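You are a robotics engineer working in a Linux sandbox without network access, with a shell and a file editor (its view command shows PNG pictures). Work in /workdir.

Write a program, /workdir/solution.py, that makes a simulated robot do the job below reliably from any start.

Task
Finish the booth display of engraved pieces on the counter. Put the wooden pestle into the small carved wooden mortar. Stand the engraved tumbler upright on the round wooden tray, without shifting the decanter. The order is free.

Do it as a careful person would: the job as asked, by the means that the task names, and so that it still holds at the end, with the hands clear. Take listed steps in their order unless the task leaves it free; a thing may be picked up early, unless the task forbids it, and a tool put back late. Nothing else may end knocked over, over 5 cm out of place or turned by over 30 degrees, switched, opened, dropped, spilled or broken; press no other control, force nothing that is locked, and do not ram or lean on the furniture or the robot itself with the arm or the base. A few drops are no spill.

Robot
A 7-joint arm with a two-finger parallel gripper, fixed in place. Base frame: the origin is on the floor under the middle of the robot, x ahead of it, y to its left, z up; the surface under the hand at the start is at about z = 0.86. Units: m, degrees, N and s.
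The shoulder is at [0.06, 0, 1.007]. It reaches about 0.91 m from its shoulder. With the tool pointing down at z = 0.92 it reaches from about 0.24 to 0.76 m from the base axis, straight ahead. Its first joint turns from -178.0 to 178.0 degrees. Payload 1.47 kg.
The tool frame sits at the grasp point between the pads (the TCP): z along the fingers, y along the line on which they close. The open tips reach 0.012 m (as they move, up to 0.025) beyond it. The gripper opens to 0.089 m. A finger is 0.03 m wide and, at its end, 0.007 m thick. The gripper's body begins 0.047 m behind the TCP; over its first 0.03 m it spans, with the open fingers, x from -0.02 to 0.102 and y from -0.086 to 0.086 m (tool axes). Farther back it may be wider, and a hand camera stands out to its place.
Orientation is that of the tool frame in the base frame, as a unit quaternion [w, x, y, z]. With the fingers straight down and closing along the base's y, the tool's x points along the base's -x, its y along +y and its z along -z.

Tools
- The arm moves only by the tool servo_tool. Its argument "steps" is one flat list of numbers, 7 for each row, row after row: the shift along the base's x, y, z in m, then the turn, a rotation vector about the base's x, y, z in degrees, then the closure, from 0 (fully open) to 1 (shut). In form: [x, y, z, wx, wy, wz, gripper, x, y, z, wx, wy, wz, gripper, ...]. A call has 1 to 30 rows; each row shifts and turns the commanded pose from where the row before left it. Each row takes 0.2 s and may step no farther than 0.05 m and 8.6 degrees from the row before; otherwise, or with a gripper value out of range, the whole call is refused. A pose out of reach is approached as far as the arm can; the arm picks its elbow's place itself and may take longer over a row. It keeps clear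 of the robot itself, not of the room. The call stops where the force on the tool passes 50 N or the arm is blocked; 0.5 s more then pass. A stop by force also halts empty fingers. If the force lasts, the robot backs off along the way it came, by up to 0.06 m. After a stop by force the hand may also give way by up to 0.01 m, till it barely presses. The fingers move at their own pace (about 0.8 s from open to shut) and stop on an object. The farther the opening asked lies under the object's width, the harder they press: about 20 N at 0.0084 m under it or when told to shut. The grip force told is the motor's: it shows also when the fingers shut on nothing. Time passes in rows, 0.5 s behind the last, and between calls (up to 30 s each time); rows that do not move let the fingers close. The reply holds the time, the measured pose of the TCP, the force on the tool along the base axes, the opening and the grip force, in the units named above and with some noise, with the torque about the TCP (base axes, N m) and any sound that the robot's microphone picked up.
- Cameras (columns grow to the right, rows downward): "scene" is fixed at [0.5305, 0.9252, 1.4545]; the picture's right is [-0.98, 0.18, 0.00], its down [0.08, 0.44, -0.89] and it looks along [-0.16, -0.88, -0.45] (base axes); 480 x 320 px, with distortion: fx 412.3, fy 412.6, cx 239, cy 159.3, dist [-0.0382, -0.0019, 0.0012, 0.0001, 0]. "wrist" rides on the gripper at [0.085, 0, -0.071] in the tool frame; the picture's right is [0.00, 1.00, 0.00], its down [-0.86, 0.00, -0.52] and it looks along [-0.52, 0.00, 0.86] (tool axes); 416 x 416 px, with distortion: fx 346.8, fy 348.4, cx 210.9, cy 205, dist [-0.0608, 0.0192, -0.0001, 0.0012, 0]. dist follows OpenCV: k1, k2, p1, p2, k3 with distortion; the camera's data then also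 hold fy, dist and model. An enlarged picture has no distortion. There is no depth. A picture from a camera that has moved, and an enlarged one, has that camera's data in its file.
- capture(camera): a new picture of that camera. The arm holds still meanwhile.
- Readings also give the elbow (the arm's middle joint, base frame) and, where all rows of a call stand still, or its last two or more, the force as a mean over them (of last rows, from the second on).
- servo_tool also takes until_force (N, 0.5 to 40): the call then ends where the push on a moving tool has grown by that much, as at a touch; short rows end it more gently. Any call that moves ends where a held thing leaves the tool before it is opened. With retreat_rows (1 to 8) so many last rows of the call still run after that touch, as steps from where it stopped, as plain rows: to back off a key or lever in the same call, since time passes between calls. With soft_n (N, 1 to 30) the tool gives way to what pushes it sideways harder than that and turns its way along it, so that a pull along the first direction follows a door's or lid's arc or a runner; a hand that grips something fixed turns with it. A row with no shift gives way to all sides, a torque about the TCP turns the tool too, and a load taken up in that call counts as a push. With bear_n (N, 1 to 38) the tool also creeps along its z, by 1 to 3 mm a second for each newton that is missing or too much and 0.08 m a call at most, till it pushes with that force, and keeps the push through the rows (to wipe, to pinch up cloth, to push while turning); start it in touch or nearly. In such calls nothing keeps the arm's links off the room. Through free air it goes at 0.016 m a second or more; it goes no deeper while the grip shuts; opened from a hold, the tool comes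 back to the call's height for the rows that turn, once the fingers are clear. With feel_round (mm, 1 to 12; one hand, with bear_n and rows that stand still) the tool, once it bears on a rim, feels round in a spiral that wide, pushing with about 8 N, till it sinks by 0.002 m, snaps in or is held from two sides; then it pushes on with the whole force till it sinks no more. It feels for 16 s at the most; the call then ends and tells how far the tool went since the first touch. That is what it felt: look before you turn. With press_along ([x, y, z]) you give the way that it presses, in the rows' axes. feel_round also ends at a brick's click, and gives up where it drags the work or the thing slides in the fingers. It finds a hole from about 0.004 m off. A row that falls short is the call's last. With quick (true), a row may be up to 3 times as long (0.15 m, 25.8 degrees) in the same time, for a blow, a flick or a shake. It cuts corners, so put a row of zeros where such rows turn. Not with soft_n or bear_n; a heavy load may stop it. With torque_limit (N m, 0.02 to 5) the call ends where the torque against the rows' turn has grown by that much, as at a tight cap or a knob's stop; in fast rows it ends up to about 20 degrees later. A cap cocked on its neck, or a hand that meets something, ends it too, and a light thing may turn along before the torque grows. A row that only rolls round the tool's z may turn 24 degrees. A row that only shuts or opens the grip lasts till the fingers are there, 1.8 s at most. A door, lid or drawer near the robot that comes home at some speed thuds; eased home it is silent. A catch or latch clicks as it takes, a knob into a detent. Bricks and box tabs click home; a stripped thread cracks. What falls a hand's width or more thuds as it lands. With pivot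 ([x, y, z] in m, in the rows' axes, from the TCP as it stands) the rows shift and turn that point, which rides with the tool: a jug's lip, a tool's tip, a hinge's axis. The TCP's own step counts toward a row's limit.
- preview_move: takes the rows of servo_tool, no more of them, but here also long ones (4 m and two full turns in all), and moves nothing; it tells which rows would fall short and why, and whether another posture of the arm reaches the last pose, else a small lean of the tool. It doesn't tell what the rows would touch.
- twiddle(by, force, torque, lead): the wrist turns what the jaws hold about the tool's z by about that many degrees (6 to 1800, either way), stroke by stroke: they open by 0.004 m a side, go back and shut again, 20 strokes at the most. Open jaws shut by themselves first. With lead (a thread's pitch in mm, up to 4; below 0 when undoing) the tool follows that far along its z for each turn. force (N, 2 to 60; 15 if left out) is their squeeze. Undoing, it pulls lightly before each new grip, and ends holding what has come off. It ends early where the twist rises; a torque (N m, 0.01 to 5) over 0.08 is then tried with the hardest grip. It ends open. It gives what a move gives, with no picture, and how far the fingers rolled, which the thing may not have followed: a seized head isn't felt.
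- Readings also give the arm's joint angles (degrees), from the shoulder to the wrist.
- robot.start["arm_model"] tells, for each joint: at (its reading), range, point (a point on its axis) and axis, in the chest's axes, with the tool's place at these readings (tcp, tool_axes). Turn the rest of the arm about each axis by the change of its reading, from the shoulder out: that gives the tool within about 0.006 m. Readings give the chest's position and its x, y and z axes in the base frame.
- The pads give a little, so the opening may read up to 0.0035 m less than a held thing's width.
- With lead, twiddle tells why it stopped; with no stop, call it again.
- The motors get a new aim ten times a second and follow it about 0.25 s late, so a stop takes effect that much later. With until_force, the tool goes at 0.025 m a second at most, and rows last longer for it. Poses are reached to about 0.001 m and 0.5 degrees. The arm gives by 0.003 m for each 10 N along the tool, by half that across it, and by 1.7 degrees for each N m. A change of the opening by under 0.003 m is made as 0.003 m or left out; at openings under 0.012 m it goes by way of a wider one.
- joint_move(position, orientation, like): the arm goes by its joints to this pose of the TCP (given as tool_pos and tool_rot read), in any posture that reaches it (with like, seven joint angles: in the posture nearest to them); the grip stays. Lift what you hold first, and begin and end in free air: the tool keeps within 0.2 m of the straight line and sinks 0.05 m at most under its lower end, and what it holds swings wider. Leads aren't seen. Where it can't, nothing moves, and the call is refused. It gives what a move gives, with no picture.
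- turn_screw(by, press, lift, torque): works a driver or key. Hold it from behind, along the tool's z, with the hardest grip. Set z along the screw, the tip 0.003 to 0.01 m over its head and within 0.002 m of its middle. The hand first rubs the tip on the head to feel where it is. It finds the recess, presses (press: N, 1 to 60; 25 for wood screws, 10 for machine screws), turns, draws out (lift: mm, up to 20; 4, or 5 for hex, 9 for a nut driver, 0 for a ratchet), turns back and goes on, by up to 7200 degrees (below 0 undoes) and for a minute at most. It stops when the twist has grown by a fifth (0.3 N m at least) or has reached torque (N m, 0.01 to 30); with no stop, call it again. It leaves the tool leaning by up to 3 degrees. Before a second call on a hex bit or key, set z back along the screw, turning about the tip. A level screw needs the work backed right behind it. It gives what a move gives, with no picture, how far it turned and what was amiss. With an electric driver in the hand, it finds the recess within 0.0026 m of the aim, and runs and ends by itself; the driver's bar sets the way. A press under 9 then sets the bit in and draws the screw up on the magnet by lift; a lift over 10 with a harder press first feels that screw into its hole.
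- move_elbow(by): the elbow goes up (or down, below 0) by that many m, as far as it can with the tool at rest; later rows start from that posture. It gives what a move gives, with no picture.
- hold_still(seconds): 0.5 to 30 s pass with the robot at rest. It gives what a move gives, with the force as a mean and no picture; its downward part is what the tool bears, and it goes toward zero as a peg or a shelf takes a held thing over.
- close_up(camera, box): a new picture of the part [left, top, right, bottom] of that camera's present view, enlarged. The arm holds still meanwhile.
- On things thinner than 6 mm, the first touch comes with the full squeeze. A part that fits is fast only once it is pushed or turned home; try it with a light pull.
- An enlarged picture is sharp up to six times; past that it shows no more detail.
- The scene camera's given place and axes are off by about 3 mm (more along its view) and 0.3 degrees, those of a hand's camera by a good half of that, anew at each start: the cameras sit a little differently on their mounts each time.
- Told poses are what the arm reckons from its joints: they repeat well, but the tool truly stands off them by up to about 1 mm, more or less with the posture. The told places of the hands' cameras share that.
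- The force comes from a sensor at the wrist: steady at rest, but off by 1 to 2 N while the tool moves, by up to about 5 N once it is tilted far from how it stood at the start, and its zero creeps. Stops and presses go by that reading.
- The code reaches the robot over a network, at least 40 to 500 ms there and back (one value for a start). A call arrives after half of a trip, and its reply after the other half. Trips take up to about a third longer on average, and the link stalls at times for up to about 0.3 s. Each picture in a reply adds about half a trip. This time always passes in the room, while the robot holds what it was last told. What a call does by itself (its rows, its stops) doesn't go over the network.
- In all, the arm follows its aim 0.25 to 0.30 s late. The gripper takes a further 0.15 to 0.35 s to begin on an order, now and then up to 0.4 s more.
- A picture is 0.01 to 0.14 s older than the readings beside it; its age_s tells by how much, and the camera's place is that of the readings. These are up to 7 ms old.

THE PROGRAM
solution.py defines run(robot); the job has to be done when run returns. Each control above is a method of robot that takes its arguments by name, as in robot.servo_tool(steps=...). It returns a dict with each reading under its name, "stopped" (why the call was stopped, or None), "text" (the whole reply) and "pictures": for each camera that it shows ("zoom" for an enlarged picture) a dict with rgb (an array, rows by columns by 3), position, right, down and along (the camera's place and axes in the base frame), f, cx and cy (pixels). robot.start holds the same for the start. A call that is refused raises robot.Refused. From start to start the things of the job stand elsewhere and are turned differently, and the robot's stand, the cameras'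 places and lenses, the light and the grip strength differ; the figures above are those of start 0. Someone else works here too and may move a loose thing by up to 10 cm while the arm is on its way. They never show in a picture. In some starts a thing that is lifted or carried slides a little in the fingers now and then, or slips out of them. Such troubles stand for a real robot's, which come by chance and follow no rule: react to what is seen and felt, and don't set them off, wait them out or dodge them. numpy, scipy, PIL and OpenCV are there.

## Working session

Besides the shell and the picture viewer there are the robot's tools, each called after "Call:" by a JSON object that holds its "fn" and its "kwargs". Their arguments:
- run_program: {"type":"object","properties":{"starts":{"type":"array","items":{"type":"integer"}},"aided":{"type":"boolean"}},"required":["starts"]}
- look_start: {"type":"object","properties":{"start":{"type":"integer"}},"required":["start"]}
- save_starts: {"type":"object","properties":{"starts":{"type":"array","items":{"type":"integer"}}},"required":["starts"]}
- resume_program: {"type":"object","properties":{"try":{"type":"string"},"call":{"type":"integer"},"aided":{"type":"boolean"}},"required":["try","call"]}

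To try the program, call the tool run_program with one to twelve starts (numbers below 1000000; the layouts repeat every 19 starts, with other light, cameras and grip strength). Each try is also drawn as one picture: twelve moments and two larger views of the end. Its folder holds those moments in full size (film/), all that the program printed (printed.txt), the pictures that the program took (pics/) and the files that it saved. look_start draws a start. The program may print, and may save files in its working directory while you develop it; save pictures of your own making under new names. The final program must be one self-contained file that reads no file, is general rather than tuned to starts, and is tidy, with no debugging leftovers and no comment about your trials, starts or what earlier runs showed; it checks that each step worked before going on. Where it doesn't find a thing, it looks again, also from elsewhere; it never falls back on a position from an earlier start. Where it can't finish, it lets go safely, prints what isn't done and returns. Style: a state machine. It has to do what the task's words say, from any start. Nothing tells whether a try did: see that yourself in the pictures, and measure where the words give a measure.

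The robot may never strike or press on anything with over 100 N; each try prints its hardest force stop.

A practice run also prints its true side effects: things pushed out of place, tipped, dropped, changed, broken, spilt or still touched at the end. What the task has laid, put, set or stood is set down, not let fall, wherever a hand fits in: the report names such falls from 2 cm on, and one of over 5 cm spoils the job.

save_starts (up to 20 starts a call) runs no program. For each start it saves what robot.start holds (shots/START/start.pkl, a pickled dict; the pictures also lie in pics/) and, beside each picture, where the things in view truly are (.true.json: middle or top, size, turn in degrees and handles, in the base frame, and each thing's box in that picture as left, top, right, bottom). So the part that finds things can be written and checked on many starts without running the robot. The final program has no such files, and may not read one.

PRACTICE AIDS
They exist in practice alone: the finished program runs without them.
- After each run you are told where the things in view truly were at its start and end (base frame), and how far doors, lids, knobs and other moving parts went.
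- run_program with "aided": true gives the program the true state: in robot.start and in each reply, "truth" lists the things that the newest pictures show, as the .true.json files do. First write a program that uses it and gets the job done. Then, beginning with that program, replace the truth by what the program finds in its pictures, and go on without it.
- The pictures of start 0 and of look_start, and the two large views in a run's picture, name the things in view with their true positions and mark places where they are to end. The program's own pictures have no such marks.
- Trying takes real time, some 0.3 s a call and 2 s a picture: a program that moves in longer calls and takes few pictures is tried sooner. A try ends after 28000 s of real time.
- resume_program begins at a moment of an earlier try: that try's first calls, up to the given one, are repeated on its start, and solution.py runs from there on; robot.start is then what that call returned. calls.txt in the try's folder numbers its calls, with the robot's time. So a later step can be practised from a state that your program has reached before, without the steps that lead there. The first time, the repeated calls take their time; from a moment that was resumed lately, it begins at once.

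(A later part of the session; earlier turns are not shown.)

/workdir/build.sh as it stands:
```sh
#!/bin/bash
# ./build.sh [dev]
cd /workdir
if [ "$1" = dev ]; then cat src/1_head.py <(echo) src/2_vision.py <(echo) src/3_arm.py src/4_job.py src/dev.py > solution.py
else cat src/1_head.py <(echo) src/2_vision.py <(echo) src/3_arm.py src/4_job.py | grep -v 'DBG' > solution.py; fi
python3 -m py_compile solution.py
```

```bash
cd /workdir && cat src/3_arm.py
```

```text
# ---------------------------------------------------------------- the arm

class Stuck(Exception):
    """A step can't be done."""


def sweep(start, goal, step, turn):
    """The poses of a swing round the shoulder from one pose to another, in even steps."""
    def polar(pose):
        return np.array([gap(pose.position, SHOULDER), azimuth(pose.position), pose.position[2], pose.yaw, pose.tilt])

    first, last = polar(start), polar(goal)
    out, swing, rise, spin, nod = last - first
    length = np.linalg.norm([out, np.radians(swing) * max(first[0], last[0]), rise])
    count = int(np.ceil(max(length / step, np.hypot(spin, nod) / turn, 1)))
    return [Pose(around_shoulder(*place[:3]), *place[3:]) for place in np.linspace(first, last, count + 1)[1:]]


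class Arm:
    """The robot's arm, hand and wrist camera. Its yaw counts on past a half turn, as the wrist does."""

    CLEAR_Z, SWING_Z, SWING_REACH = COUNTER_Z + 0.18, COUNTER_Z + 0.28, 0.55

    def __init__(self, robot):
        self.robot, self.closure, self.yaw = robot, 0.0, 0.0
        self.note(robot.start)

    def note(self, reply):
        """Take over a reply's readings; tells whether the call ran to its end."""
        self.position = np.array(reply["tool_pos"], float)
        self.axes = Rotation.from_quat(np.roll(reply["tool_rot"], -1)).as_matrix()
        self.yaw += wrap(bearing(self.axes[:, 1]) + 90 - self.yaw)
        self.tilt = float(np.degrees(np.arctan2(self.axes[:, 2] @ level(self.yaw), -self.axes[2, 2])))
        self.opening = reply["gripper_width"]
        return not reply["stopped"]

    @property
    def pose(self):
        return Pose(self.position, self.yaw, self.tilt)

    def rows(self, poses):
        steps, position, axes = [], self.position, self.axes
        for pose in poses:
            turned = attitude(pose.yaw, pose.tilt)
            spin = Rotation.from_matrix(turned @ axes.T).as_rotvec(degrees=True)
            steps += [*(pose.position - position), *spin, self.closure]
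            position, axes = pose.position, turned
        return [float(value) for value in steps]

    def can_reach(self, *goals):
        """Whether the arm can swing through these poses, one after the other."""
        poses = [self.pose]
        for goal in goals:
            poses += sweep(poses[-1], goal, 0.15, 25.0)
        return not self.robot.preview_move(steps=self.rows(poses[1:])).get("would fall short")

    def move(self, goal, step=0.04, turn=7.0, touch=None):
        """Swing to a pose, ending early at a push of `touch` newtons; tells whether it got there."""
        poses = sweep(self.pose, goal, step, turn)
        guard = {} if touch is None else {"until_force": touch}
        for first in range(0, len(poses), 25):
            if not self.note(self.robot.servo_tool(steps=self.rows(poses[first:first + 25]), **guard)):
                return False
        return np.linalg.norm(self.position - goal.position) < 0.006

    def shift(self, by, **how):
        return self.move(Pose(self.position + by, self.yaw, self.tilt), **how)

    def rise(self, z):
        return self.position[2] > z - 0.005 or self.shift((z - self.position[2]) * UP, step=0.02)

    def travel(self, goal):
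        """Take the empty hand to a pose in free air, drawing it in from the tall things to swing."""
        self.rise(self.CLEAR_Z)
        if abs(azimuth(goal.position) - azimuth(self.position)) > 8:
            for position, yaw, tilt in (self.pose, goal):
                reach = min(gap(position, SHOULDER), self.SWING_REACH)
                inside = around_shoulder(reach, azimuth(position), max(position[2], self.SWING_Z))
                if np.linalg.norm(inside - position) > 0.01:
                    self.move(Pose(inside, yaw, tilt))
        return self.move(goal)

    def unwind(self, goal):
        """Go to a high pose near the robot in a plain posture, with the elbow up."""
        self.rise(self.CLEAR_Z)
        if gap(self.position, SHOULDER) > 0.48 or self.position[2] < self.SWING_Z:
            self.travel(goal)
        orientation = np.roll(Rotation.from_matrix(attitude(goal.yaw, goal.tilt)).as_quat(), 1)
        try:
            reply = self.robot.joint_move(position=goal.position.tolist(), orientation=orientation.tolist(),
                                          like=[azimuth(goal.position), -31, 0, 107, 0, 85, 0])
        except self.robot.Refused:
            return self.move(goal)
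        self.yaw = goal.yaw
        return self.note(reply)

    def grip(self, closure):
        self.closure = closure
        self.note(self.robot.servo_tool(steps=[0, 0, 0, 0, 0, 0, closure] * 3))

    def fingers(self):
        """The corners of boxes that hold the two fingers."""
        tip, boxes = 0.027 - 0.013 * (self.opening / FULL_OPENING) ** 2, []
        for side in (-1, 1):
            for back, front, thickness in ((-0.04, tip, 0.009), (-0.04, tip - 0.01, 0.018), (-0.045, tip - 0.04, 0.05)):
                corners = [(x, side * (self.opening / 2 + y), z)
                           for x in (-0.016, 0.016) for y in (-0.001, thickness) for z in (back, front)]
                boxes.append(self.position + np.array(corners) @ self.axes.T)
        return boxes

    def look(self, past_fingers=True):
        picture = self.robot.capture(camera="wrist")["pictures"]["wrist"]
        return View(picture, self.fingers() if past_fingers else ())


def outward_pose(distance, angle, z, tilt):
    """A pose with the hand facing away from the shoulder."""
    return Pose(around_shoulder(distance, angle, z), angle, tilt)


def pose_before(point, distance, z, tilt):
    """An outward pose that stops some distance short of a point."""
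    return outward_pose(max(gap(point, SHOULDER) - distance, 0.33), azimuth(point), z, tilt)
```

```bash
cd /workdir && cat src/4_job.py
```

```text
# ---------------------------------------------------------------- the state machines

class Errand:
    """A state machine. A state is a method that does one step, checks it and returns the next state."""

    MOST_VISITS = 10
    FINDERS = {"tumbler": find_tumbler, "tray": find_tray, "pestle": find_pestle, "mortar": find_mortar}
    # Rows of places to look from: distance from the shoulder, height, tilt and azimuths.
    LOOKOUTS = ((0.36, 1.26, 28, (-20, 15, 50, 85)), (0.52, 1.26, 50, (76, 55, 34, 13, -8)),
                (0.33, 1.22, 22, (-55, -25, 5, 35, 65, 95, 120)), (0.48, 1.22, 45, (100, 75, 50, 25, 0, -25, -50)))

    def __init__(self, arm, places):
        self.arm, self.places = arm, places
        self.trouble = None

    def run(self, state):
        """Go through the states from this one on; `trouble` then tells what kept it from its end."""
        visits, self.trouble = Counter(), None
        try:
            while state is not None:
                visits[state.__name__] += 1
                if visits[state.__name__] > self.MOST_VISITS:
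                    raise Stuck(f"the step '{state.__name__}' keeps failing")
                state = state()
        except (Stuck, self.arm.robot.Refused) as trouble:
            self.trouble = str(trouble)
            self.let_go()

    def let_go(self):
        raise NotImplementedError

    def search(self, *wanted):
        """Look over the counter until the wanted things are found, noting the others on the way."""
        lookouts = [outward_pose(distance, angle, z, tilt)
                    for distance, z, tilt, angles in self.LOOKOUTS for angle in angles]
        for number, lookout in enumerate(lookouts):
            if all(self.places.get(name) is not None for name in wanted):
                return
            if number == 0:
                self.arm.unwind(lookout)
            else:
                self.arm.travel(lookout)
            view = self.arm.look()
            for name, find in self.FINDERS.items():
                if self.places.get(name) is None:
                    self.places[name] = find(view)
        for name in wanted:
            if self.places[name] is None:
                raise Stuck(f"the {name} wasn't found")


class TumblerErrand(Errand):
    """Take the tumbler from above, carry it low and stand it on the free part of the tray."""

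    TASK = "standing the tumbler on the tray"
    TILT, GRIP_DEPTH, HOVER, STRIDE = 35.0, 0.024, 0.036, 0.05
    MOST_SLIDE, MOST_STRIDES = 0.010, 30

    def __init__(self, arm, places):
        super().__init__(arm, places)
        self.spot = self.first_hold = None
        self.was_blocked = False

    def pose_at(self, position):
        """The hand's pose for the tumbler, turned aside from the way outward.

        Near the robot that leaves the wrist room. At the tray's rim it puts the fingers before and behind
        the tumbler, which then can't topple off the rim. Over the tray the hand faces outward, for its reach.
        """
        tray, reach, outward = self.places["tray"], gap(position, SHOULDER), azimuth(position)
        least = np.interp(reach, (0.18, 0.25, 0.41, 0.55), (115, 80, 50, 0))
        most = min(np.interp(reach, (0.63, 0.70, 0.76), (85, 55, 15)),
                   np.interp(gap(position, tray), (0.085, 0.155), (0, 85)))
        across_rim = wrap(bearing(tray - position) - outward) + 90
        return Pose(position, outward + max(least, min(across_rim, most)), self.TILT)

    def lip_over(self, point):
        """Where the lip is when the tumbler stands at a place."""
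        on_tray = gap(point, self.places["tray"]) < TRAY_RADIUS
        return at_height(point, (TRAY_FLOOR_Z if on_tray else COUNTER_Z) + TUMBLER_HEIGHT)

    def locate(self):
        """Look for the standing tumbler round its last place; tells whether it was seen."""
        view, guess = self.arm.look(), self.lip_over(self.places["tumbler"])
        for find in (lambda: fit_lip(view, guess), lambda: find_tumbler(view, guess, 0.15)):
            lip = find()
            if lip is not None and abs(lip[2] - self.lip_over(lip)[2]) < 0.02:
                self.places["tumbler"] = lip
                return True
        return False

    def is_placed(self, margin):
        """Whether the tumbler's foot is on the tray's flat floor, with this much to spare."""
        return gap(self.places["tumbler"], self.places["tray"]) < TRAY_FLOOR_RADIUS - TUMBLER_RADIUS - margin

    def is_over_rim(self, point):
        return TRAY_FLOOR_RADIUS - TUMBLER_RADIUS < gap(point, self.places["tray"]) < TRAY_RADIUS + TUMBLER_RADIUS

    def holds(self):
        return self.arm.closure == 1 and abs(self.arm.opening - 2 * TUMBLER_RADIUS) < 0.008

    def lip_in_hand(self):
        """The middle of the lip between the fingers, in tool axes; None if it doesn't show."""
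        lip = fit_held_lip(self.arm.look(past_fingers=False), self.arm.position + self.GRIP_DEPTH * UP)
        return None if lip is None else (lip - self.arm.position) @ self.arm.axes

    def carrying_height(self, start, end):
        """How high the tumbler's foot has to be between two places."""
        things = [(self.places["tray"], TRAY_RADIUS, TRAY_RIM_Z)]
        if self.places.get("pestle") is not None:
            things.append((self.places["pestle"].centre, PESTLE_HALF, COUNTER_Z + 2 * PESTLE_RADIUS))
        if self.places.get("mortar") is not None:
            things.append((self.places["mortar"], MORTAR_RADIUS, MORTAR_RIM_Z))
        return max([COUNTER_Z + 0.018] + [top + 0.011 for centre, radius, top in things
                                          if gap_to_segment(centre, start, end) < radius + TUMBLER_RADIUS + 0.015])

    def begin(self):
        self.search("tray", "tumbler")
        return self.choose_spot

    def choose_spot(self):
        """Look at the tray from near by, for its place and for room beside the decanter."""
        self.was_blocked = False
        for distance, z, tilt in ((0.2, 1.2, 55), (0.24, 1.24, 52)):
            self.arm.travel(pose_before(self.places["tray"], distance, z, tilt))
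            view = self.arm.look()
            tray = find_tray(view)
            if tray is not None:
                if self.spot is None or gap(tray, self.places["tray"]) > 0.01:
                    self.spot = find_free_spot(view, tray)
                self.places["tray"] = tray
                if self.spot is not None:
                    return self.approach
        self.places["tray"] = None
        return self.begin

    def approach(self):
        for z in (COUNTER_Z + 0.26, COUNTER_Z + 0.34):
            pose = self.pose_at(at_height(self.places["tumbler"], z))
            if gap(pose.position, SHOULDER) > 0.55:
                pose = pose_before(pose.position, 0.1, z, 50)
            self.arm.travel(pose)
            if self.locate():
                return None if self.is_placed(0.005) else self.hover
        self.places["tumbler"] = None
        return self.begin

    def hover(self):
        """Follow the tumbler, just over its lip, until it is seen twice at the same place."""
        for _ in range(8):
            lip = self.lip_over(self.places["tumbler"])
            if not self.arm.move(self.pose_at(lip + self.HOVER * UP), step=0.03) or not self.locate():
                break
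            if gap(self.places["tumbler"], lip) < 0.0025:
                return self.grip
        return self.approach

    def grip(self):
        lip = self.lip_over(self.places["tumbler"])
        self.arm.move(self.pose_at(lip - self.GRIP_DEPTH * UP), step=0.005, touch=3)
        if self.arm.position[2] < lip[2] - self.GRIP_DEPTH + 0.006:
            seen = self.lip_in_hand()
            if seen is not None and np.hypot(*(self.arm.axes @ seen)[:2]) < 0.008:
                self.arm.grip(1)
                self.first_hold = self.lip_in_hand()
                if self.holds() and self.first_hold is not None:
                    return self.carry
        return self.release

    def carry(self):
        """Carry it in short strides, and see after each how it sits between the fingers.

        If it has slid, it is set down to be taken anew, though not on the tray's rim.
        """
        hang = self.arm.position[2] - self.lip_over(self.arm.position)[2] + TUMBLER_HEIGHT
        slide, stalls = np.zeros(3), 0
        for _ in range(self.MOST_STRIDES):
            start = self.arm.position
            foot = start + (slide[2] - hang) * UP
            left, way = gap(foot, self.spot), level(bearing(self.spot - foot))
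            if left < 0.004 or stalls == 3:
                break
            lift = self.carrying_height(foot, foot + min(left, 2 * self.STRIDE) * way) - foot[2]
            if foot[2] < self.carrying_height(foot, foot) - 0.005:
                self.arm.move(self.pose_at(start + lift * UP), step=0.005, turn=3.0)
            else:
                goal = start + min(left, self.STRIDE) * way + lift * UP
                self.arm.move(self.pose_at(goal), step=0.005, turn=3.0, touch=2.3)
            stalls = stalls + 1 if np.linalg.norm(self.arm.position - start) < 0.004 else 0
            hold = self.lip_in_hand()
            if hold is None or not self.holds():
                break
            slide = self.arm.axes @ (hold - self.first_hold)
            if np.linalg.norm(slide) > self.MOST_SLIDE and not self.is_over_rim(self.arm.position):
                break
        self.was_blocked = stalls == 3
        return self.set_down

    def set_down(self):
        """Lower it until the surface takes its weight."""
        self.places["tumbler"] = self.arm.position
        if self.holds():
            lowest = COUNTER_Z + TUMBLER_HEIGHT - self.GRIP_DEPTH - 0.008
            self.arm.shift((lowest - self.arm.position[2]) * UP, step=0.002, touch=3)
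        return self.release

    def release(self):
        if self.holds():
            self.arm.grip(0)
        self.arm.rise(self.lip_over(self.arm.position)[2] + self.HOVER + 0.012)
        if self.arm.closure:
            self.arm.grip(0)
        return self.inspect

    def inspect(self):
        if not self.locate():
            return self.approach
        if self.is_placed(0.018):
            return None
        return self.choose_spot if self.was_blocked else self.hover

    def let_go(self):
        if self.holds():
            self.set_down()
        if self.arm.closure:
            self.release()
        self.arm.rise(self.arm.CLEAR_Z)


class PestleErrand(Errand):
    """Take the pestle by its handle, turn it head down and lower it into the mortar."""

    TASK = "putting the pestle into the mortar"
    HANDLE, GRIP_Z, NARROW = 0.044, COUNTER_Z + 0.030, 0.35
    OVER_RIM, LEAN = 0.016, 10.0

    def __init__(self, arm, places):
        super().__init__(arm, places)
        self.grasp = self.held = None

    def grasp_of(self, pestle, yaw, tilt):
        """The pose that takes a lying pestle, near a yaw: by the handle at a tilt below 0, else by the middle."""
        turn = wrap(bearing(-pestle.head) - yaw)
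        if tilt < 0:
            return Pose(at_height(pestle.centre - self.HANDLE * pestle.head, self.GRIP_Z), yaw + turn, tilt)
        yaw += wrap(2 * turn) / 2
        return Pose(at_height(pestle.centre - 0.008 * level(yaw), self.GRIP_Z), yaw, tilt)

    def over_grasp(self, height):
        return self.grasp._replace(position=self.grasp.position + height * UP)

    def holds(self):
        return self.arm.closure == 1 and abs(self.arm.opening - 0.021) < 0.008

    def tip(self, axes):
        """The way from the TCP to the held pestle's head."""
        return axes @ (self.held.centre + PESTLE_HALF * self.held.head)

    def slant(self):
        """The angle by which the held pestle's head points along the fingers."""
        return float(np.degrees(np.arctan2(self.held.head[2], -self.held.head[0])))

    def see_hold(self):
        """Measure how the pestle sits in the hand, until two measures agree; tells whether they did."""
        for _ in range(3):
            seen = fit_held_pestle(self.arm.look(), self.arm.position, self.arm.axes, self.held)
            if seen is not None:
                tip, self.held = self.tip(self.arm.axes), seen
                if np.linalg.norm(self.tip(self.arm.axes) - tip) < 0.006:
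                    return True
        return False

    def locate_mortar(self, view):
        mouth = fit_mortar(view, self.places["mortar"])
        if mouth is None:
            mouth = find_mortar(view)
        if mouth is not None:
            self.places["mortar"] = mouth
        return mouth is not None

    def begin(self):
        self.search("mortar")
        return self.inspect

    def inspect(self):
        """Look into the mortar, which ends the errand if the pestle is there."""
        for distance, z, tilt in ((0.17, 1.15, 55), (0.2, 1.22, 50)):
            self.arm.travel(pose_before(self.places["mortar"], distance, z, tilt))
            view = self.arm.look()
            if self.locate_mortar(view):
                return None if mortar_is_filled(view, self.places["mortar"]) else self.approach
        self.places["mortar"] = None
        return self.begin

    def approach(self):
        self.search("pestle")
        last = self.places["pestle"].centre
        self.arm.unwind(outward_pose(0.38, azimuth(last), 1.2, 20))
        for z in (1.15, 1.24):
            far_out = max(gap(last, SHOULDER) - 0.5, 0.0)
            self.arm.travel(pose_before(last, 0.8 * far_out, z, 20 + 100 * far_out))
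            self.places["pestle"] = find_pestle(self.arm.look())
            if self.places["pestle"] is not None:
                return self.choose_grasp
        return self.approach

    def choose_grasp(self):
        """The fingers slant toward the head, so that the hand needn't lie level to turn the pestle upright.

        Where there is no room for that, the pestle is first taken by its middle and laid down elsewhere.
        """
        pestle = self.places["pestle"]
        camera = pestle.centre - 0.17 * pestle.head
        has_room = (gap_to_segment(self.places["mortar"], pestle.centre, camera) > 0.15
                    and gap(camera, SHOULDER) < PICKING_REACH)
        for tilt in (-25, -18, -10, 25, 15) if has_room else (25, 15):
            for side in (0, 30, -30):
                self.grasp = self.grasp_of(pestle, azimuth(pestle.centre) + side, tilt)
                overview = self.grasp._replace(position=self.grasp.position + 0.14 * UP - 0.03 * pestle.head)
                if self.arm.can_reach(overview, self.grasp):
                    self.arm.closure = self.NARROW
                    self.arm.move(overview)
                    return self.hover
        raise Stuck("the pestle lies out of reach")

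    def hover(self):
        """Come down over the handle, and follow it until it is seen twice at the same place."""
        for count in range(8):
            view, last = self.arm.look(), self.grasp
            pestle = refit_pestle(view, self.places["pestle"]) or find_pestle(view)
            if pestle is None or pestle.head @ self.places["pestle"].head < 0.5:
                break
            self.places["pestle"], self.grasp = pestle, self.grasp_of(pestle, last.yaw, last.tilt)
            if count > 0 and gap(self.grasp.position, last.position) < 0.003 and abs(self.grasp.yaw - last.yaw) < 3:
                return self.grip
            if not self.arm.move(self.over_grasp(0.05), step=0.01, touch=5):
                break
        return self.approach

    def grip(self):
        if self.arm.move(self.grasp, step=0.005, touch=4):
            self.arm.grip(1)
            if self.holds():
                pestle = self.places["pestle"]
                self.held = Pestle((pestle.centre - self.arm.position) @ self.arm.axes, pestle.head @ self.arm.axes)
                return self.carry if self.grasp.tilt < 0 else self.lay_down
            self.arm.grip(self.NARROW)
        return self.approach

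    def carry(self):
        """Lift it a little, and turn the hand outward on the way toward the mortar."""
        before_mortar = outward_pose(min(0.45, gap(self.places["mortar"], SHOULDER) - 0.15),
                                     azimuth(self.places["mortar"]), self.GRIP_Z + 0.06, -5)
        for goal in (self.over_grasp(0.03), before_mortar):
            self.arm.move(goal, step=0.02, turn=6.0)
            if not self.holds():
                return self.recover
        return self.face_mortar

    def face_mortar(self):
        """From just before the mortar, see where its mouth is and where the pestle's head is."""
        for _ in range(6):
            last = self.places["mortar"]
            self.arm.move(pose_before(last, 0.13, MORTAR_RIM_Z + 0.121, 42), step=0.025, turn=5.0)
            if not self.holds():
                return self.recover
            if not self.see_hold() or not self.locate_mortar(self.arm.look()):
                break
            if gap(self.places["mortar"], last) < 0.004:
                return self.insert if self.slant() > 5 else self.lay_down
        return self.lay_down

    def insert(self):
        """Bring the head over the mouth, the handle leaning away from what stands behind, and lower it."""
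        mouth = self.places["mortar"]
        yaw, tilt = azimuth(mouth), 90 + self.LEAN - self.slant()
        outward = level(yaw)
        over = mouth + self.OVER_RIM * UP - 0.005 * outward - self.tip(attitude(yaw, tilt))
        depth = MORTAR_RIM_Z + self.OVER_RIM - MORTAR_FLOOR_Z + 0.018
        if (self.arm.move(Pose(over - 0.06 * outward, yaw, tilt), step=0.025, turn=5.0) and self.holds()
                and self.arm.move(Pose(over, yaw, tilt), step=0.005, touch=4) and self.holds()):
            touched = not self.arm.shift(0.007 * outward - depth * UP, step=0.0045, touch=2.5)
            head_z = (self.arm.position + self.tip(self.arm.axes))[2]
            if touched and self.holds() and head_z < MORTAR_FLOOR_Z + 0.023:
                return self.release
        self.arm.rise(over[2])
        self.arm.shift(-0.06 * outward, step=0.02)
        return self.face_mortar if self.holds() else self.recover

    def release(self):
        self.arm.grip(0.5)
        self.arm.shift(0.03 * UP - 0.08 * level(self.arm.yaw), step=0.015)
        self.arm.closure = 0
        return self.inspect

    def lay_down(self):
        """Lay the pestle down well short of the mortar, across the way to it."""
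        reach = np.clip(gap(self.places["mortar"], SHOULDER) - 0.25, 0.38, 0.48)
        angle, aside = azimuth(self.places["mortar"]), self.arm.yaw - azimuth(self.arm.position)
        flat = np.clip(wrap(-2 * self.slant()) / 2, -25, 35)
        self.arm.rise(self.GRIP_Z + 0.04)
        for goal in (Pose(around_shoulder(reach, angle, self.arm.position[2]), angle + aside, self.arm.tilt),
                     Pose(around_shoulder(reach, angle, self.GRIP_Z + 0.04), angle + np.copysign(90, aside), flat)):
            self.arm.move(goal, step=0.02, turn=5.0)
            if not self.holds():
                return self.recover
        self.arm.shift(-0.045 * UP, step=0.003, touch=2.5)
        self.arm.grip(self.NARROW)
        return self.recover

    def recover(self):
        """The pestle has left the hand; it is looked for below."""
        self.places["pestle"] = Pestle(at_height(self.arm.position, COUNTER_Z), level(self.arm.yaw))
        self.arm.rise(self.arm.CLEAR_Z)
        self.arm.grip(0)
        return self.inspect

    def let_go(self):
        if self.holds():
            self.lay_down()
        self.arm.rise(self.arm.CLEAR_Z)
        self.arm.grip(0)


def run(robot):
    arm, places = Arm(robot), {}
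    errands = [TumblerErrand(arm, places), PestleErrand(arm, places)]
    # The second round looks whether both things are still in place, and mends what isn't.
    for _ in range(2):
        for errand in errands:
            errand.run(errand.begin)
    arm.travel(outward_pose(0.42, azimuth(arm.position), 1.2, 40))
    for errand in errands:
        print(f"Not done: {errand.TASK} ({errand.trouble})." if errand.trouble else f"Done: {errand.TASK}.")
```

```bash
cd /workdir && ./build.sh && grep -n "DBG\|IMG\|truth\|open(" solution.py; wc -l solution.py; awk 'length>120{print FILENAME": "FNR": "length}' solution.py; python3 -m pyflakes solution.py 2>/dev/null; cp solution.py final_v1.py
```

```text
1006 solution.py
```

Call:
{"fn": "run_program", "kwargs": {"starts": [112,113,114,115,116,117,118,119,120,121,122,123]}}

```text
start 112: the program ran to its end; ended at 171 s after 92 calls; force stops 0; side effects: none; picture: runs/017_start112/film.png
truly, at the start (base frame, m): wooden pestle middle [0.049, 0.431, 0.872], turned -45.0 degrees; wooden mortar middle [0.301, 0.685, 0.912], turned -46.0 degrees; engraved tumbler middle [0.124, 0.361, 0.909], turned 176.0 degrees; wooden tray top [0.631, 0.494, 0.872], turned -45.0 degrees
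truly, at the end (base frame, m): wooden pestle middle [0.296, 0.67, 0.953], turned 145.0 degrees; wooden mortar middle [0.301, 0.685, 0.912], turned -47.0 degrees; engraved tumbler middle [0.586, 0.464, 0.921], turned 71.0 degrees; wooden tray top [0.631, 0.494, 0.872], turned -45.0 degrees; star stencil middle [0.286, 0.541, 0.86], turned -42.0 degrees; slate coaster middle [0.395, 0.409, 0.862], turned -47.0 degrees; heart stencil middle [0.187, 0.633, 0.86], turned -49.0 degrees
truly, parts that move: first string upper planter turns from 0 (shut) to 12 (open) degrees: -0 at the start, -0 to -0 on the way, -0 at the end; red turn button turns from 0 (shut) to 90 (open) degrees: -0 at the start, -0 to -0 on the way, -0 at the end; left counter cupboard door turns from 0 (shut) to 108 (open) degrees: 0 at the start, 0 to 0 on the way, 0 at the end; first string lowest planter turns from 0 (shut) to 12 (open) degrees: 0 at the start, 0 to 0 on the way, 0 at the end; first string lower planter turns from 0 (shut) to 12 (open) degrees: 0 at the start, 0 to 0 on the way, 0 at the end; second string lower planter turns from 0 (shut) to 12 (open) degrees: 0 at the start, 0 to 0 on the way, 0 at the end; top left drawer unit drawer slides from 0 (shut) to 475 (open) mm: 0 at the start, 0 to 0 on the way, 0 at the end
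Done: standing the tumbler on the tray.
Done: putting the pestle into the mortar.

start 113: the program ran to its end; ended at 140 s after 95 calls; force stops 0; side effects: none; picture: runs/017_start113/film.png
truly, at the start (base frame, m): wooden pestle middle [0.289, 0.27, 0.872], turned -90.0 degrees; wooden mortar middle [0.64, 0.284, 0.912], turned 153.0 degrees; engraved tumbler middle [0.346, 0.172, 0.909], turned -24.0 degrees; wooden tray top [0.745, -0.097, 0.872], turned -90.0 degrees; wooden coaster middle [0.52, -0.13, 0.862], turned -87.0 degrees; glass tile middle [0.525, -0.275, 0.862], turned -92.0 degrees; red turn button middle [0.563, -0.385, 0.894], turned to -0.0 degrees (shut 0.0, open 90.0); slate coaster middle [0.518, 0.01, 0.862], turned -92.0 degrees; glass stopper middle [0.828, -0.104, 1.087], turned -110.0 degrees; stencil jig middle [0.56, -0.455, 0.875], turned -90.0 degrees
truly, at the end (base frame, m): wooden pestle middle [0.625, 0.277, 0.954], turned 114.0 degrees; wooden mortar middle [0.64, 0.284, 0.912], turned 153.0 degrees; engraved tumbler middle [0.689, -0.083, 0.921], turned -138.0 degrees; star stencil middle [0.535, 0.18, 0.86], turned -87.0 degrees; heart stencil middle [0.53, 0.315, 0.86], turned -94.0 degrees; slate coaster middle [0.518, 0.01, 0.862], turned -92.0 degrees; air plant middle [0.691, 0.449, 1.011], turned -90.0 degrees; diamond stencil middle [0.535, 0.45, 0.86], turned -88.0 degrees
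truly, parts that move: red turn button turns from 0 (shut) to 90 (open) degrees: -0 at the start, -0 to -0 on the way, -0 at the end; first string upper planter turns from 0 (shut) to 12 (open) degrees: -0 at the start, -0 to -0 on the way, -0 at the end; second string upper planter turns from 0 (shut) to 12 (open) degrees: 0 at the start, 0 to 0 on the way, 0 at the end; first string lowest planter turns from 0 (shut) to 12 (open) degrees: 0 at the start, 0 to 0 on the way, 0 at the end; first string lower planter turns from 0 (shut) to 12 (open) degrees: 0 at the start, 0 to 0 on the way, 0 at the end; second string lower planter turns from 0 (shut) to 12 (open) degrees: 0 at the start, 0 to 0 on the way, 0 at the end; top left drawer unit drawer slides from 0 (shut) to 475 (open) mm: 0 at the start, 0 to 0 on the way, 0 at the end; left counter cupboard door turns from 0 (shut) to 108 (open) degrees: 0 at the start, 0 to 0 on the way, 0 at the end
Done: standing the tumbler on the tray.
Done: putting the pestle into the mortar.

start 114: the program ran to its end; ended at 173 s after 102 calls; force stops 0; side effects: none; picture: runs/017_start114/film.png
truly, at the start (base frame, m): wooden pestle middle [0.289, 0.27, 0.872], turned -90.0 degrees; wooden mortar middle [0.673, 0.22, 0.912], turned -41.0 degrees; engraved tumbler middle [0.317, 0.1, 0.909], turned 73.0 degrees; wooden tray top [0.745, -0.097, 0.872], turned -90.0 degrees; slate coaster middle [0.518, 0.01, 0.862], turned -92.0 degrees; wooden coaster middle [0.52, -0.13, 0.862], turned -87.0 degrees; star stencil middle [0.535, 0.18, 0.86], turned -87.0 degrees
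truly, at the end (base frame, m): wooden pestle middle [0.658, 0.216, 0.953], turned 111.0 degrees; wooden mortar middle [0.673, 0.22, 0.912], turned -41.0 degrees; engraved tumbler middle [0.697, -0.075, 0.921], turned -32.0 degrees; star stencil middle [0.535, 0.18, 0.86], turned -87.0 degrees; slate coaster middle [0.518, 0.01, 0.862], turned -92.0 degrees; heart stencil middle [0.53, 0.315, 0.86], turned -94.0 degrees; wooden coaster middle [0.52, -0.13, 0.862], turned -87.0 degrees; air plant middle [0.691, 0.449, 1.011], turned -90.0 degrees
truly, parts that move: first string upper planter turns from 0 (shut) to 12 (open) degrees: -0 at the start, -0 to -0 on the way, -0 at the end; red turn button turns from 0 (shut) to 90 (open) degrees: -0 at the start, -0 to -0 on the way, -0 at the end; left counter cupboard door turns from 0 (shut) to 108 (open) degrees: 0 at the start, 0 to 0 on the way, 0 at the end; first string lowest planter turns from 0 (shut) to 12 (open) degrees: 0 at the start, 0 to 0 on the way, 0 at the end; first string lower planter turns from 0 (shut) to 12 (open) degrees: 0 at the start, 0 to 0 on the way, 0 at the end; second string lower planter turns from 0 (shut) to 12 (open) degrees: 0 at the start, 0 to 0 on the way, 0 at the end; top left drawer unit drawer slides from 0 (shut) to 475 (open) mm: 0 at the start, 0 to 0 on the way, 0 at the end
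Done: standing the tumbler on the tray.
Done: putting the pestle into the mortar.

start 115: the program ran to its end; ended at 127 s after 77 calls; force stops 0; side effects: none; picture: runs/017_start115/film.png
truly, at the start (base frame, m): wooden pestle middle [0.049, 0.431, 0.872], turned -45.0 degrees; wooden mortar middle [0.355, 0.657, 0.912], turned 56.0 degrees; engraved tumbler middle [0.37, 0.269, 0.909], turned -20.0 degrees; wooden tray top [0.631, 0.494, 0.872], turned -45.0 degrees; star stencil middle [0.286, 0.541, 0.86], turned -42.0 degrees; heart stencil middle [0.187, 0.633, 0.86], turned -49.0 degrees
truly, at the end (base frame, m): wooden pestle middle [0.347, 0.644, 0.954], turned 161.0 degrees; wooden mortar middle [0.355, 0.657, 0.912], turned 56.0 degrees; engraved tumbler middle [0.585, 0.475, 0.921], turned -103.0 degrees; wooden tray top [0.631, 0.494, 0.872], turned -45.0 degrees; slate coaster middle [0.394, 0.409, 0.862], turned -47.0 degrees; star stencil middle [0.286, 0.541, 0.86], turned -42.0 degrees; heart stencil middle [0.187, 0.633, 0.86], turned -49.0 degrees; wooden coaster middle [0.495, 0.311, 0.862], turned -42.0 degrees
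truly, parts that move: first string upper planter turns from 0 (shut) to 12 (open) degrees: -0 at the start, -0 to -0 on the way, -0 at the end; red turn button turns from 0 (shut) to 90 (open) degrees: -0 at the start, -0 to -0 on the way, -0 at the end; first string lowest planter turns from 0 (shut) to 12 (open) degrees: 0 at the start, 0 to 0 on the way, 0 at the end; first string lower planter turns from 0 (shut) to 12 (open) degrees: 0 at the start, 0 to 0 on the way, 0 at the end; second string lower planter turns from 0 (shut) to 12 (open) degrees: 0 at the start, 0 to 0 on the way, 0 at the end; top left drawer unit drawer slides from 0 (shut) to 475 (open) mm: 0 at the start, 0 to 0 on the way, 0 at the end; left counter cupboard door turns from 0 (shut) to 108 (open) degrees: 0 at the start, 0 to 0 on the way, 0 at the end
Done: standing the tumbler on the tray.
Done: putting the pestle into the mortar.

start 116: the program ran to its end; ended at 130 s after 87 calls; force stops 0; side effects: none; picture: runs/017_start116/film.png
truly, at the start (base frame, m): wooden pestle middle [0.289, 0.22, 0.872], turned -90.0 degrees; wooden mortar middle [0.681, 0.14, 0.912], turned 172.0 degrees; engraved tumbler middle [0.335, -0.2, 0.909], turned 15.0 degrees; wooden tray top [0.745, -0.147, 0.872], turned -90.0 degrees; wooden coaster middle [0.52, -0.18, 0.862], turned -87.0 degrees; glass tile middle [0.525, -0.325, 0.862], turned -92.0 degrees; red turn button middle [0.563, -0.435, 0.894], turned to -0.0 degrees (shut 0.0, open 90.0); slate coaster middle [0.518, -0.04, 0.862], turned -92.0 degrees
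truly, at the end (base frame, m): wooden pestle middle [0.665, 0.136, 0.954], turned 104.0 degrees; wooden mortar middle [0.681, 0.14, 0.912], turned 172.0 degrees; engraved tumbler middle [0.693, -0.147, 0.921], turned -42.0 degrees; wooden tray top [0.745, -0.147, 0.872], turned -90.0 degrees; star stencil middle [0.535, 0.13, 0.86], turned -87.0 degrees; slate coaster middle [0.518, -0.04, 0.862], turned -92.0 degrees; heart stencil middle [0.53, 0.265, 0.86], turned -94.0 degrees; wooden coaster middle [0.52, -0.18, 0.862], turned -87.0 degrees; air plant middle [0.691, 0.399, 1.011], turned -90.0 degrees; glass stopper middle [0.828, -0.154, 1.087], turned -110.0 degrees
truly, parts that move: red turn button turns from 0 (shut) to 90 (open) degrees: -0 at the start, -0 to -0 on the way, -0 at the end; first string upper planter turns from 0 (shut) to 12 (open) degrees: -0 at the start, -0 to -0 on the way, -0 at the end; second string upper planter turns from 0 (shut) to 12 (open) degrees: 0 at the start, 0 to 0 on the way, 0 at the end; first string lowest planter turns from 0 (shut) to 12 (open) degrees: 0 at the start, 0 to 0 on the way, 0 at the end; first string lower planter turns from 0 (shut) to 12 (open) degrees: 0 at the start, 0 to 0 on the way, 0 at the end; second string lower planter turns from 0 (shut) to 12 (open) degrees: 0 at the start, 0 to 0 on the way, 0 at the end; top left drawer unit drawer slides from 0 (shut) to 475 (open) mm: 0 at the start, 0 to 0 on the way, 0 at the end; left counter cupboard door turns from 0 (shut) to 108 (open) degrees: 0 at the start, 0 to 0 on the way, 0 at the end
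Done: standing the tumbler on the tray.
Done: putting the pestle into the mortar.

start 117: the program ran to its end; ended at 152 s after 97 calls; force stops 0; side effects: none; picture: runs/017_start117/film.png
truly, at the start (base frame, m): wooden pestle middle [0.389, 0.22, 0.872], turned -90.0 degrees; wooden mortar middle [0.81, 0.278, 0.912], turned -90.0 degrees; engraved tumbler middle [0.403, -0.104, 0.909], turned 19.0 degrees; wooden tray top [0.845, -0.147, 0.872], turned -90.0 degrees
truly, at the end (base frame, m): wooden pestle middle [0.795, 0.273, 0.953], turned 108.0 degrees; wooden mortar middle [0.81, 0.278, 0.912], turned -90.0 degrees; engraved tumbler middle [0.797, -0.131, 0.921], turned -47.0 degrees; wooden tray top [0.845, -0.147, 0.872], turned -90.0 degrees; star stencil middle [0.635, 0.13, 0.86], turned -87.0 degrees; heart stencil middle [0.63, 0.265, 0.86], turned -94.0 degrees; slate coaster middle [0.618, -0.04, 0.862], turned -92.0 degrees
truly, parts that move: first string upper planter turns from 0 (shut) to 12 (open) degrees: -0 at the start, -0 to -0 on the way, -0 at the end; red turn button turns from 0 (shut) to 90 (open) degrees: -0 at the start, -0 to -0 on the way, -0 at the end; first string lowest planter turns from 0 (shut) to 12 (open) degrees: 0 at the start, 0 to 0 on the way, 0 at the end; first string lower planter turns from 0 (shut) to 12 (open) degrees: 0 at the start, 0 to 0 on the way, 0 at the end; second string lower planter turns from 0 (shut) to 12 (open) degrees: 0 at the start, 0 to 0 on the way, 0 at the end; top left drawer unit drawer slides from 0 (shut) to 475 (open) mm: 0 at the start, 0 to 0 on the way, 0 at the end; left counter cupboard door turns from 0 (shut) to 108 (open)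 degrees: 0 at the start, 0 to 0 on the way, 0 at the end
Done: standing the tumbler on the tray.
Done: putting the pestle into the mortar.

start 118: the program ran to its end; ended at 161 s after 83 calls; force stops 0; side effects: none; picture: runs/017_start118/film.png
truly, at the start (base frame, m): wooden pestle middle [0.084, 0.395, 0.872], turned -45.0 degrees; wooden mortar middle [0.366, 0.608, 0.912], turned -31.0 degrees; engraved tumbler middle [0.414, 0.227, 0.909], turned 70.0 degrees; wooden tray top [0.666, 0.458, 0.872], turned -45.0 degrees
truly, at the end (base frame, m): wooden pestle middle [0.359, 0.595, 0.953], turned 156.0 degrees; wooden mortar middle [0.366, 0.608, 0.912], turned -31.0 degrees; engraved tumbler middle [0.629, 0.427, 0.921], turned -12.0 degrees; star stencil middle [0.322, 0.506, 0.86], turned -42.0 degrees; slate coaster middle [0.43, 0.374, 0.862], turned -47.0 degrees; heart stencil middle [0.223, 0.598, 0.86], turned -49.0 degrees
truly, parts that move: first string upper planter turns from 0 (shut) to 12 (open) degrees: -0 at the start, -0 to -0 on the way, -0 at the end; red turn button turns from 0 (shut) to 90 (open) degrees: -0 at the start, -0 to -0 on the way, -0 at the end; first string lowest planter turns from 0 (shut) to 12 (open) degrees: 0 at the start, 0 to 0 on the way, 0 at the end; first string lower planter turns from 0 (shut) to 12 (open) degrees: 0 at the start, 0 to 0 on the way, 0 at the end; second string lower planter turns from 0 (shut) to 12 (open) degrees: 0 at the start, 0 to 0 on the way, 0 at the end; top left drawer unit drawer slides from 0 (shut) to 475 (open) mm: 0 at the start, 0 to 0 on the way, 0 at the end; left counter cupboard door turns from 0 (shut) to 108 (open) degrees: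 0 at the start, 0 to 0 on the way, 0 at the end
Done: standing the tumbler on the tray.
Done: putting the pestle into the mortar.

start 119: the program ran to its end; ended at 121 s after 85 calls; force stops 0; side effects: none; picture: runs/017_start119/film.png
truly, at the start (base frame, m): wooden pestle middle [0.289, 0.27, 0.872], turned -90.0 degrees; wooden mortar middle [0.651, 0.201, 0.912], turned 4.0 degrees; engraved tumbler middle [0.372, 0.048, 0.909], turned -128.0 degrees; wooden tray top [0.745, -0.097, 0.872], turned -90.0 degrees; heart stencil middle [0.53, 0.315, 0.86], turned -94.0 degrees
truly, at the end (base frame, m): wooden pestle middle [0.636, 0.196, 0.954], turned 111.0 degrees; wooden mortar middle [0.651, 0.201, 0.912], turned 4.0 degrees; engraved tumbler middle [0.693, -0.093, 0.921], turned 147.0 degrees; star stencil middle [0.535, 0.18, 0.86], turned -87.0 degrees; slate coaster middle [0.518, 0.01, 0.862], turned -92.0 degrees; heart stencil middle [0.53, 0.315, 0.86], turned -94.0 degrees; wooden coaster middle [0.52, -0.13, 0.862], turned -87.0 degrees
truly, parts that move: first string upper planter turns from 0 (shut) to 12 (open) degrees: -0 at the start, -0 to -0 on the way, -0 at the end; second string upper planter turns from 0 (shut) to 12 (open) degrees: 0 at the start, 0 to 0 on the way, 0 at the end; red turn button turns from 0 (shut) to 90 (open) degrees: -0 at the start, -0 to -0 on the way, -0 at the end; first string lowest planter turns from 0 (shut) to 12 (open) degrees: 0 at the start, 0 to 0 on the way, 0 at the end; first string lower planter turns from 0 (shut) to 12 (open) degrees: 0 at the start, 0 to 0 on the way, 0 at the end; second string lower planter turns from 0 (shut) to 12 (open) degrees: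 0 at the start, 0 to 0 on the way, 0 at the end; top left drawer unit drawer slides from 0 (shut) to 475 (open) mm: 0 at the start, 0 to 0 on the way, 0 at the end; left counter cupboard door turns from 0 (shut) to 108 (open) degrees: 0 at the start, 0 to 0 on the way, 0 at the end
Done: standing the tumbler on the tray.
Done: putting the pestle into the mortar.

start 120: the program ran to its end; ended at 135 s after 85 calls; force stops 0; side effects: none; picture: runs/017_start120/film.png
truly, at the start (base frame, m): wooden pestle middle [0.049, 0.431, 0.872], turned -45.0 degrees; wooden mortar middle [0.351, 0.688, 0.912], turned -132.0 degrees; engraved tumbler middle [0.3, 0.229, 0.909], turned 87.0 degrees; wooden tray top [0.631, 0.494, 0.872], turned -45.0 degrees; wooden coaster middle [0.495, 0.311, 0.862], turned -42.0 degrees
truly, at the end (base frame, m): wooden pestle middle [0.345, 0.674, 0.953], turned 159.0 degrees; wooden mortar middle [0.351, 0.688, 0.912], turned -132.0 degrees; engraved tumbler middle [0.593, 0.468, 0.921], turned -2.0 degrees; wooden tray top [0.631, 0.494, 0.872], turned -45.0 degrees; star stencil middle [0.286, 0.541, 0.86], turned -42.0 degrees; slate coaster middle [0.394, 0.409, 0.862], turned -47.0 degrees; heart stencil middle [0.187, 0.633, 0.86], turned -49.0 degrees; wooden coaster middle [0.495, 0.311, 0.862], turned -42.0 degrees
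truly, parts that move: first string upper planter turns from 0 (shut) to 12 (open) degrees: -0 at the start, -0 to -0 on the way, -0 at the end; red turn button turns from 0 (shut) to 90 (open) degrees: -0 at the start, -0 to -0 on the way, -0 at the end; first string lowest planter turns from 0 (shut) to 12 (open) degrees: 0 at the start, 0 to 0 on the way, 0 at the end; first string lower planter turns from 0 (shut) to 12 (open) degrees: 0 at the start, 0 to 0 on the way, 0 at the end; second string lower planter turns from 0 (shut) to 12 (open) degrees: 0 at the start, 0 to 0 on the way, 0 at the end; top left drawer unit drawer slides from 0 (shut) to 475 (open) mm: 0 at the start, 0 to 0 on the way, 0 at the end; left counter cupboard door turns from 0 (shut) to 108 (open) degrees: 0 at the start, 0 to 0 on the way, 0 at the end
Done: standing the tumbler on the tray.
Done: putting the pestle into the mortar.

start 121: the program ran to its end; ended at 147 s after 93 calls; force stops 0; side effects: none; picture: runs/017_start121/film.png
truly, at the start (base frame, m): wooden pestle middle [0.389, 0.27, 0.872], turned -90.0 degrees; wooden mortar middle [0.81, 0.328, 0.912], turned -90.0 degrees; engraved tumbler middle [0.426, -0.107, 0.909], turned 75.0 degrees; wooden tray top [0.845, -0.097, 0.872], turned -90.0 degrees; slate coaster middle [0.618, 0.01, 0.862], turned -92.0 degrees
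truly, at the end (base frame, m): wooden pestle middle [0.797, 0.323, 0.952], turned 116.0 degrees; wooden mortar middle [0.81, 0.328, 0.912], turned -90.0 degrees; engraved tumbler middle [0.792, -0.09, 0.921], turned 0.0 degrees; wooden tray top [0.845, -0.097, 0.872], turned -90.0 degrees; star stencil middle [0.635, 0.18, 0.86], turned -87.0 degrees; slate coaster middle [0.618, 0.01, 0.862], turned -92.0 degrees; heart stencil middle [0.63, 0.315, 0.86], turned -94.0 degrees
truly, parts that move: red turn button turns from 0 (shut) to 90 (open) degrees: -0 at the start, -0 to -0 on the way, -0 at the end; first string upper planter turns from 0 (shut) to 12 (open) degrees: -0 at the start, -0 to -0 on the way, -0 at the end; first string lowest planter turns from 0 (shut) to 12 (open) degrees: 0 at the start, 0 to 0 on the way, 0 at the end; first string lower planter turns from 0 (shut) to 12 (open) degrees: 0 at the start, 0 to 0 on the way, 0 at the end; second string lower planter turns from 0 (shut) to 12 (open) degrees: 0 at the start, 0 to 0 on the way, 0 at the end; top left drawer unit drawer slides from 0 (shut) to 475 (open) mm: 0 at the start, 0 to 0 on the way, 0 at the end; left counter cupboard door turns from 0 (shut) to 108 (open) degrees: 0 at the start, 0 to 0 on the way, 0 at the end
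Done: standing the tumbler on the tray.
Done: putting the pestle into the mortar.

start 122: the program ran to its end; ended at 127 s after 84 calls; force stops 0; side effects: none; picture: runs/017_start122/film.png
truly, at the start (base frame, m): wooden pestle middle [0.049, 0.431, 0.872], turned -45.0 degrees; wooden mortar middle [0.262, 0.719, 0.912], turned 148.0 degrees; engraved tumbler middle [0.288, 0.292, 0.909], turned 12.0 degrees; wooden tray top [0.631, 0.494, 0.872], turned -45.0 degrees
truly, at the end (base frame, m): wooden pestle middle [0.258, 0.704, 0.953], turned 163.0 degrees; wooden mortar middle [0.262, 0.719, 0.912], turned 148.0 degrees; engraved tumbler middle [0.587, 0.472, 0.921], turned -66.0 degrees; wooden tray top [0.631, 0.494, 0.872], turned -45.0 degrees; star stencil middle [0.286, 0.541, 0.86], turned -42.0 degrees; slate coaster middle [0.394, 0.409, 0.862], turned -47.0 degrees; heart stencil middle [0.187, 0.633, 0.86], turned -49.0 degrees
truly, parts that move: red turn button turns from 0 (shut) to 90 (open) degrees: -0 at the start, -0 to -0 on the way, -0 at the end; first string upper planter turns from 0 (shut) to 12 (open) degrees: -0 at the start, -0 to -0 on the way, -0 at the end; first string lowest planter turns from 0 (shut) to 12 (open) degrees: 0 at the start, 0 to 0 on the way, 0 at the end; first string lower planter turns from 0 (shut) to 12 (open) degrees: 0 at the start, 0 to 0 on the way, 0 at the end; second string lower planter turns from 0 (shut) to 12 (open) degrees: 0 at the start, 0 to 0 on the way, 0 at the end; top left drawer unit drawer slides from 0 (shut) to 475 (open) mm: 0 at the start, 0 to 0 on the way, 0 at the end; left counter cupboard door turns from 0 (shut) to 108 (open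) degrees: 0 at the start, 0 to 0 on the way, 0 at the end
Done: standing the tumbler on the tray.
Done: putting the pestle into the mortar.

start 123: the program ran to its end; ended at 158 s after 82 calls; force stops 0; side effects: none; picture: runs/017_start123/film.png
truly, at the start (base frame, m): wooden pestle middle [0.049, 0.431, 0.872], turned -45.0 degrees; wooden mortar middle [0.349, 0.641, 0.912], turned -90.0 degrees; engraved tumbler middle [0.258, 0.27, 0.909], turned -11.0 degrees; wooden tray top [0.631, 0.494, 0.872], turned -45.0 degrees
truly, at the end (base frame, m): wooden pestle middle [0.341, 0.626, 0.954], turned 156.0 degrees; wooden mortar middle [0.349, 0.641, 0.912], turned -90.0 degrees; engraved tumbler middle [0.588, 0.465, 0.921], turned -91.0 degrees; wooden tray top [0.631, 0.494, 0.872], turned -45.0 degrees; slate coaster middle [0.394, 0.409, 0.862], turned -47.0 degrees; star stencil middle [0.286, 0.541, 0.86], turned -42.0 degrees; heart stencil middle [0.187, 0.633, 0.86], turned -49.0 degrees; wooden coaster middle [0.495, 0.311, 0.862], turned -42.0 degrees
truly, parts that move: first string upper planter turns from 0 (shut) to 12 (open) degrees: -0 at the start, -0 to -0 on the way, -0 at the end; red turn button turns from 0 (shut) to 90 (open) degrees: -0 at the start, -0 to -0 on the way, -0 at the end; first string lowest planter turns from 0 (shut) to 12 (open) degrees: 0 at the start, 0 to 0 on the way, 0 at the end; first string lower planter turns from 0 (shut) to 12 (open) degrees: 0 at the start, 0 to 0 on the way, 0 at the end; second string lower planter turns from 0 (shut) to 12 (open) degrees: 0 at the start, 0 to 0 on the way, 0 at the end; top left drawer unit drawer slides from 0 (shut) to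 475 (open) mm: 0 at the start, 0 to 0 on the way, 0 at the end; left counter cupboard door turns from 0 (shut) to 108 (open) degrees: 0 at the start, 0 to 0 on the way, 0 at the end
Done: standing the tumbler on the tray.
Done: putting the pestle into the mortar.
```

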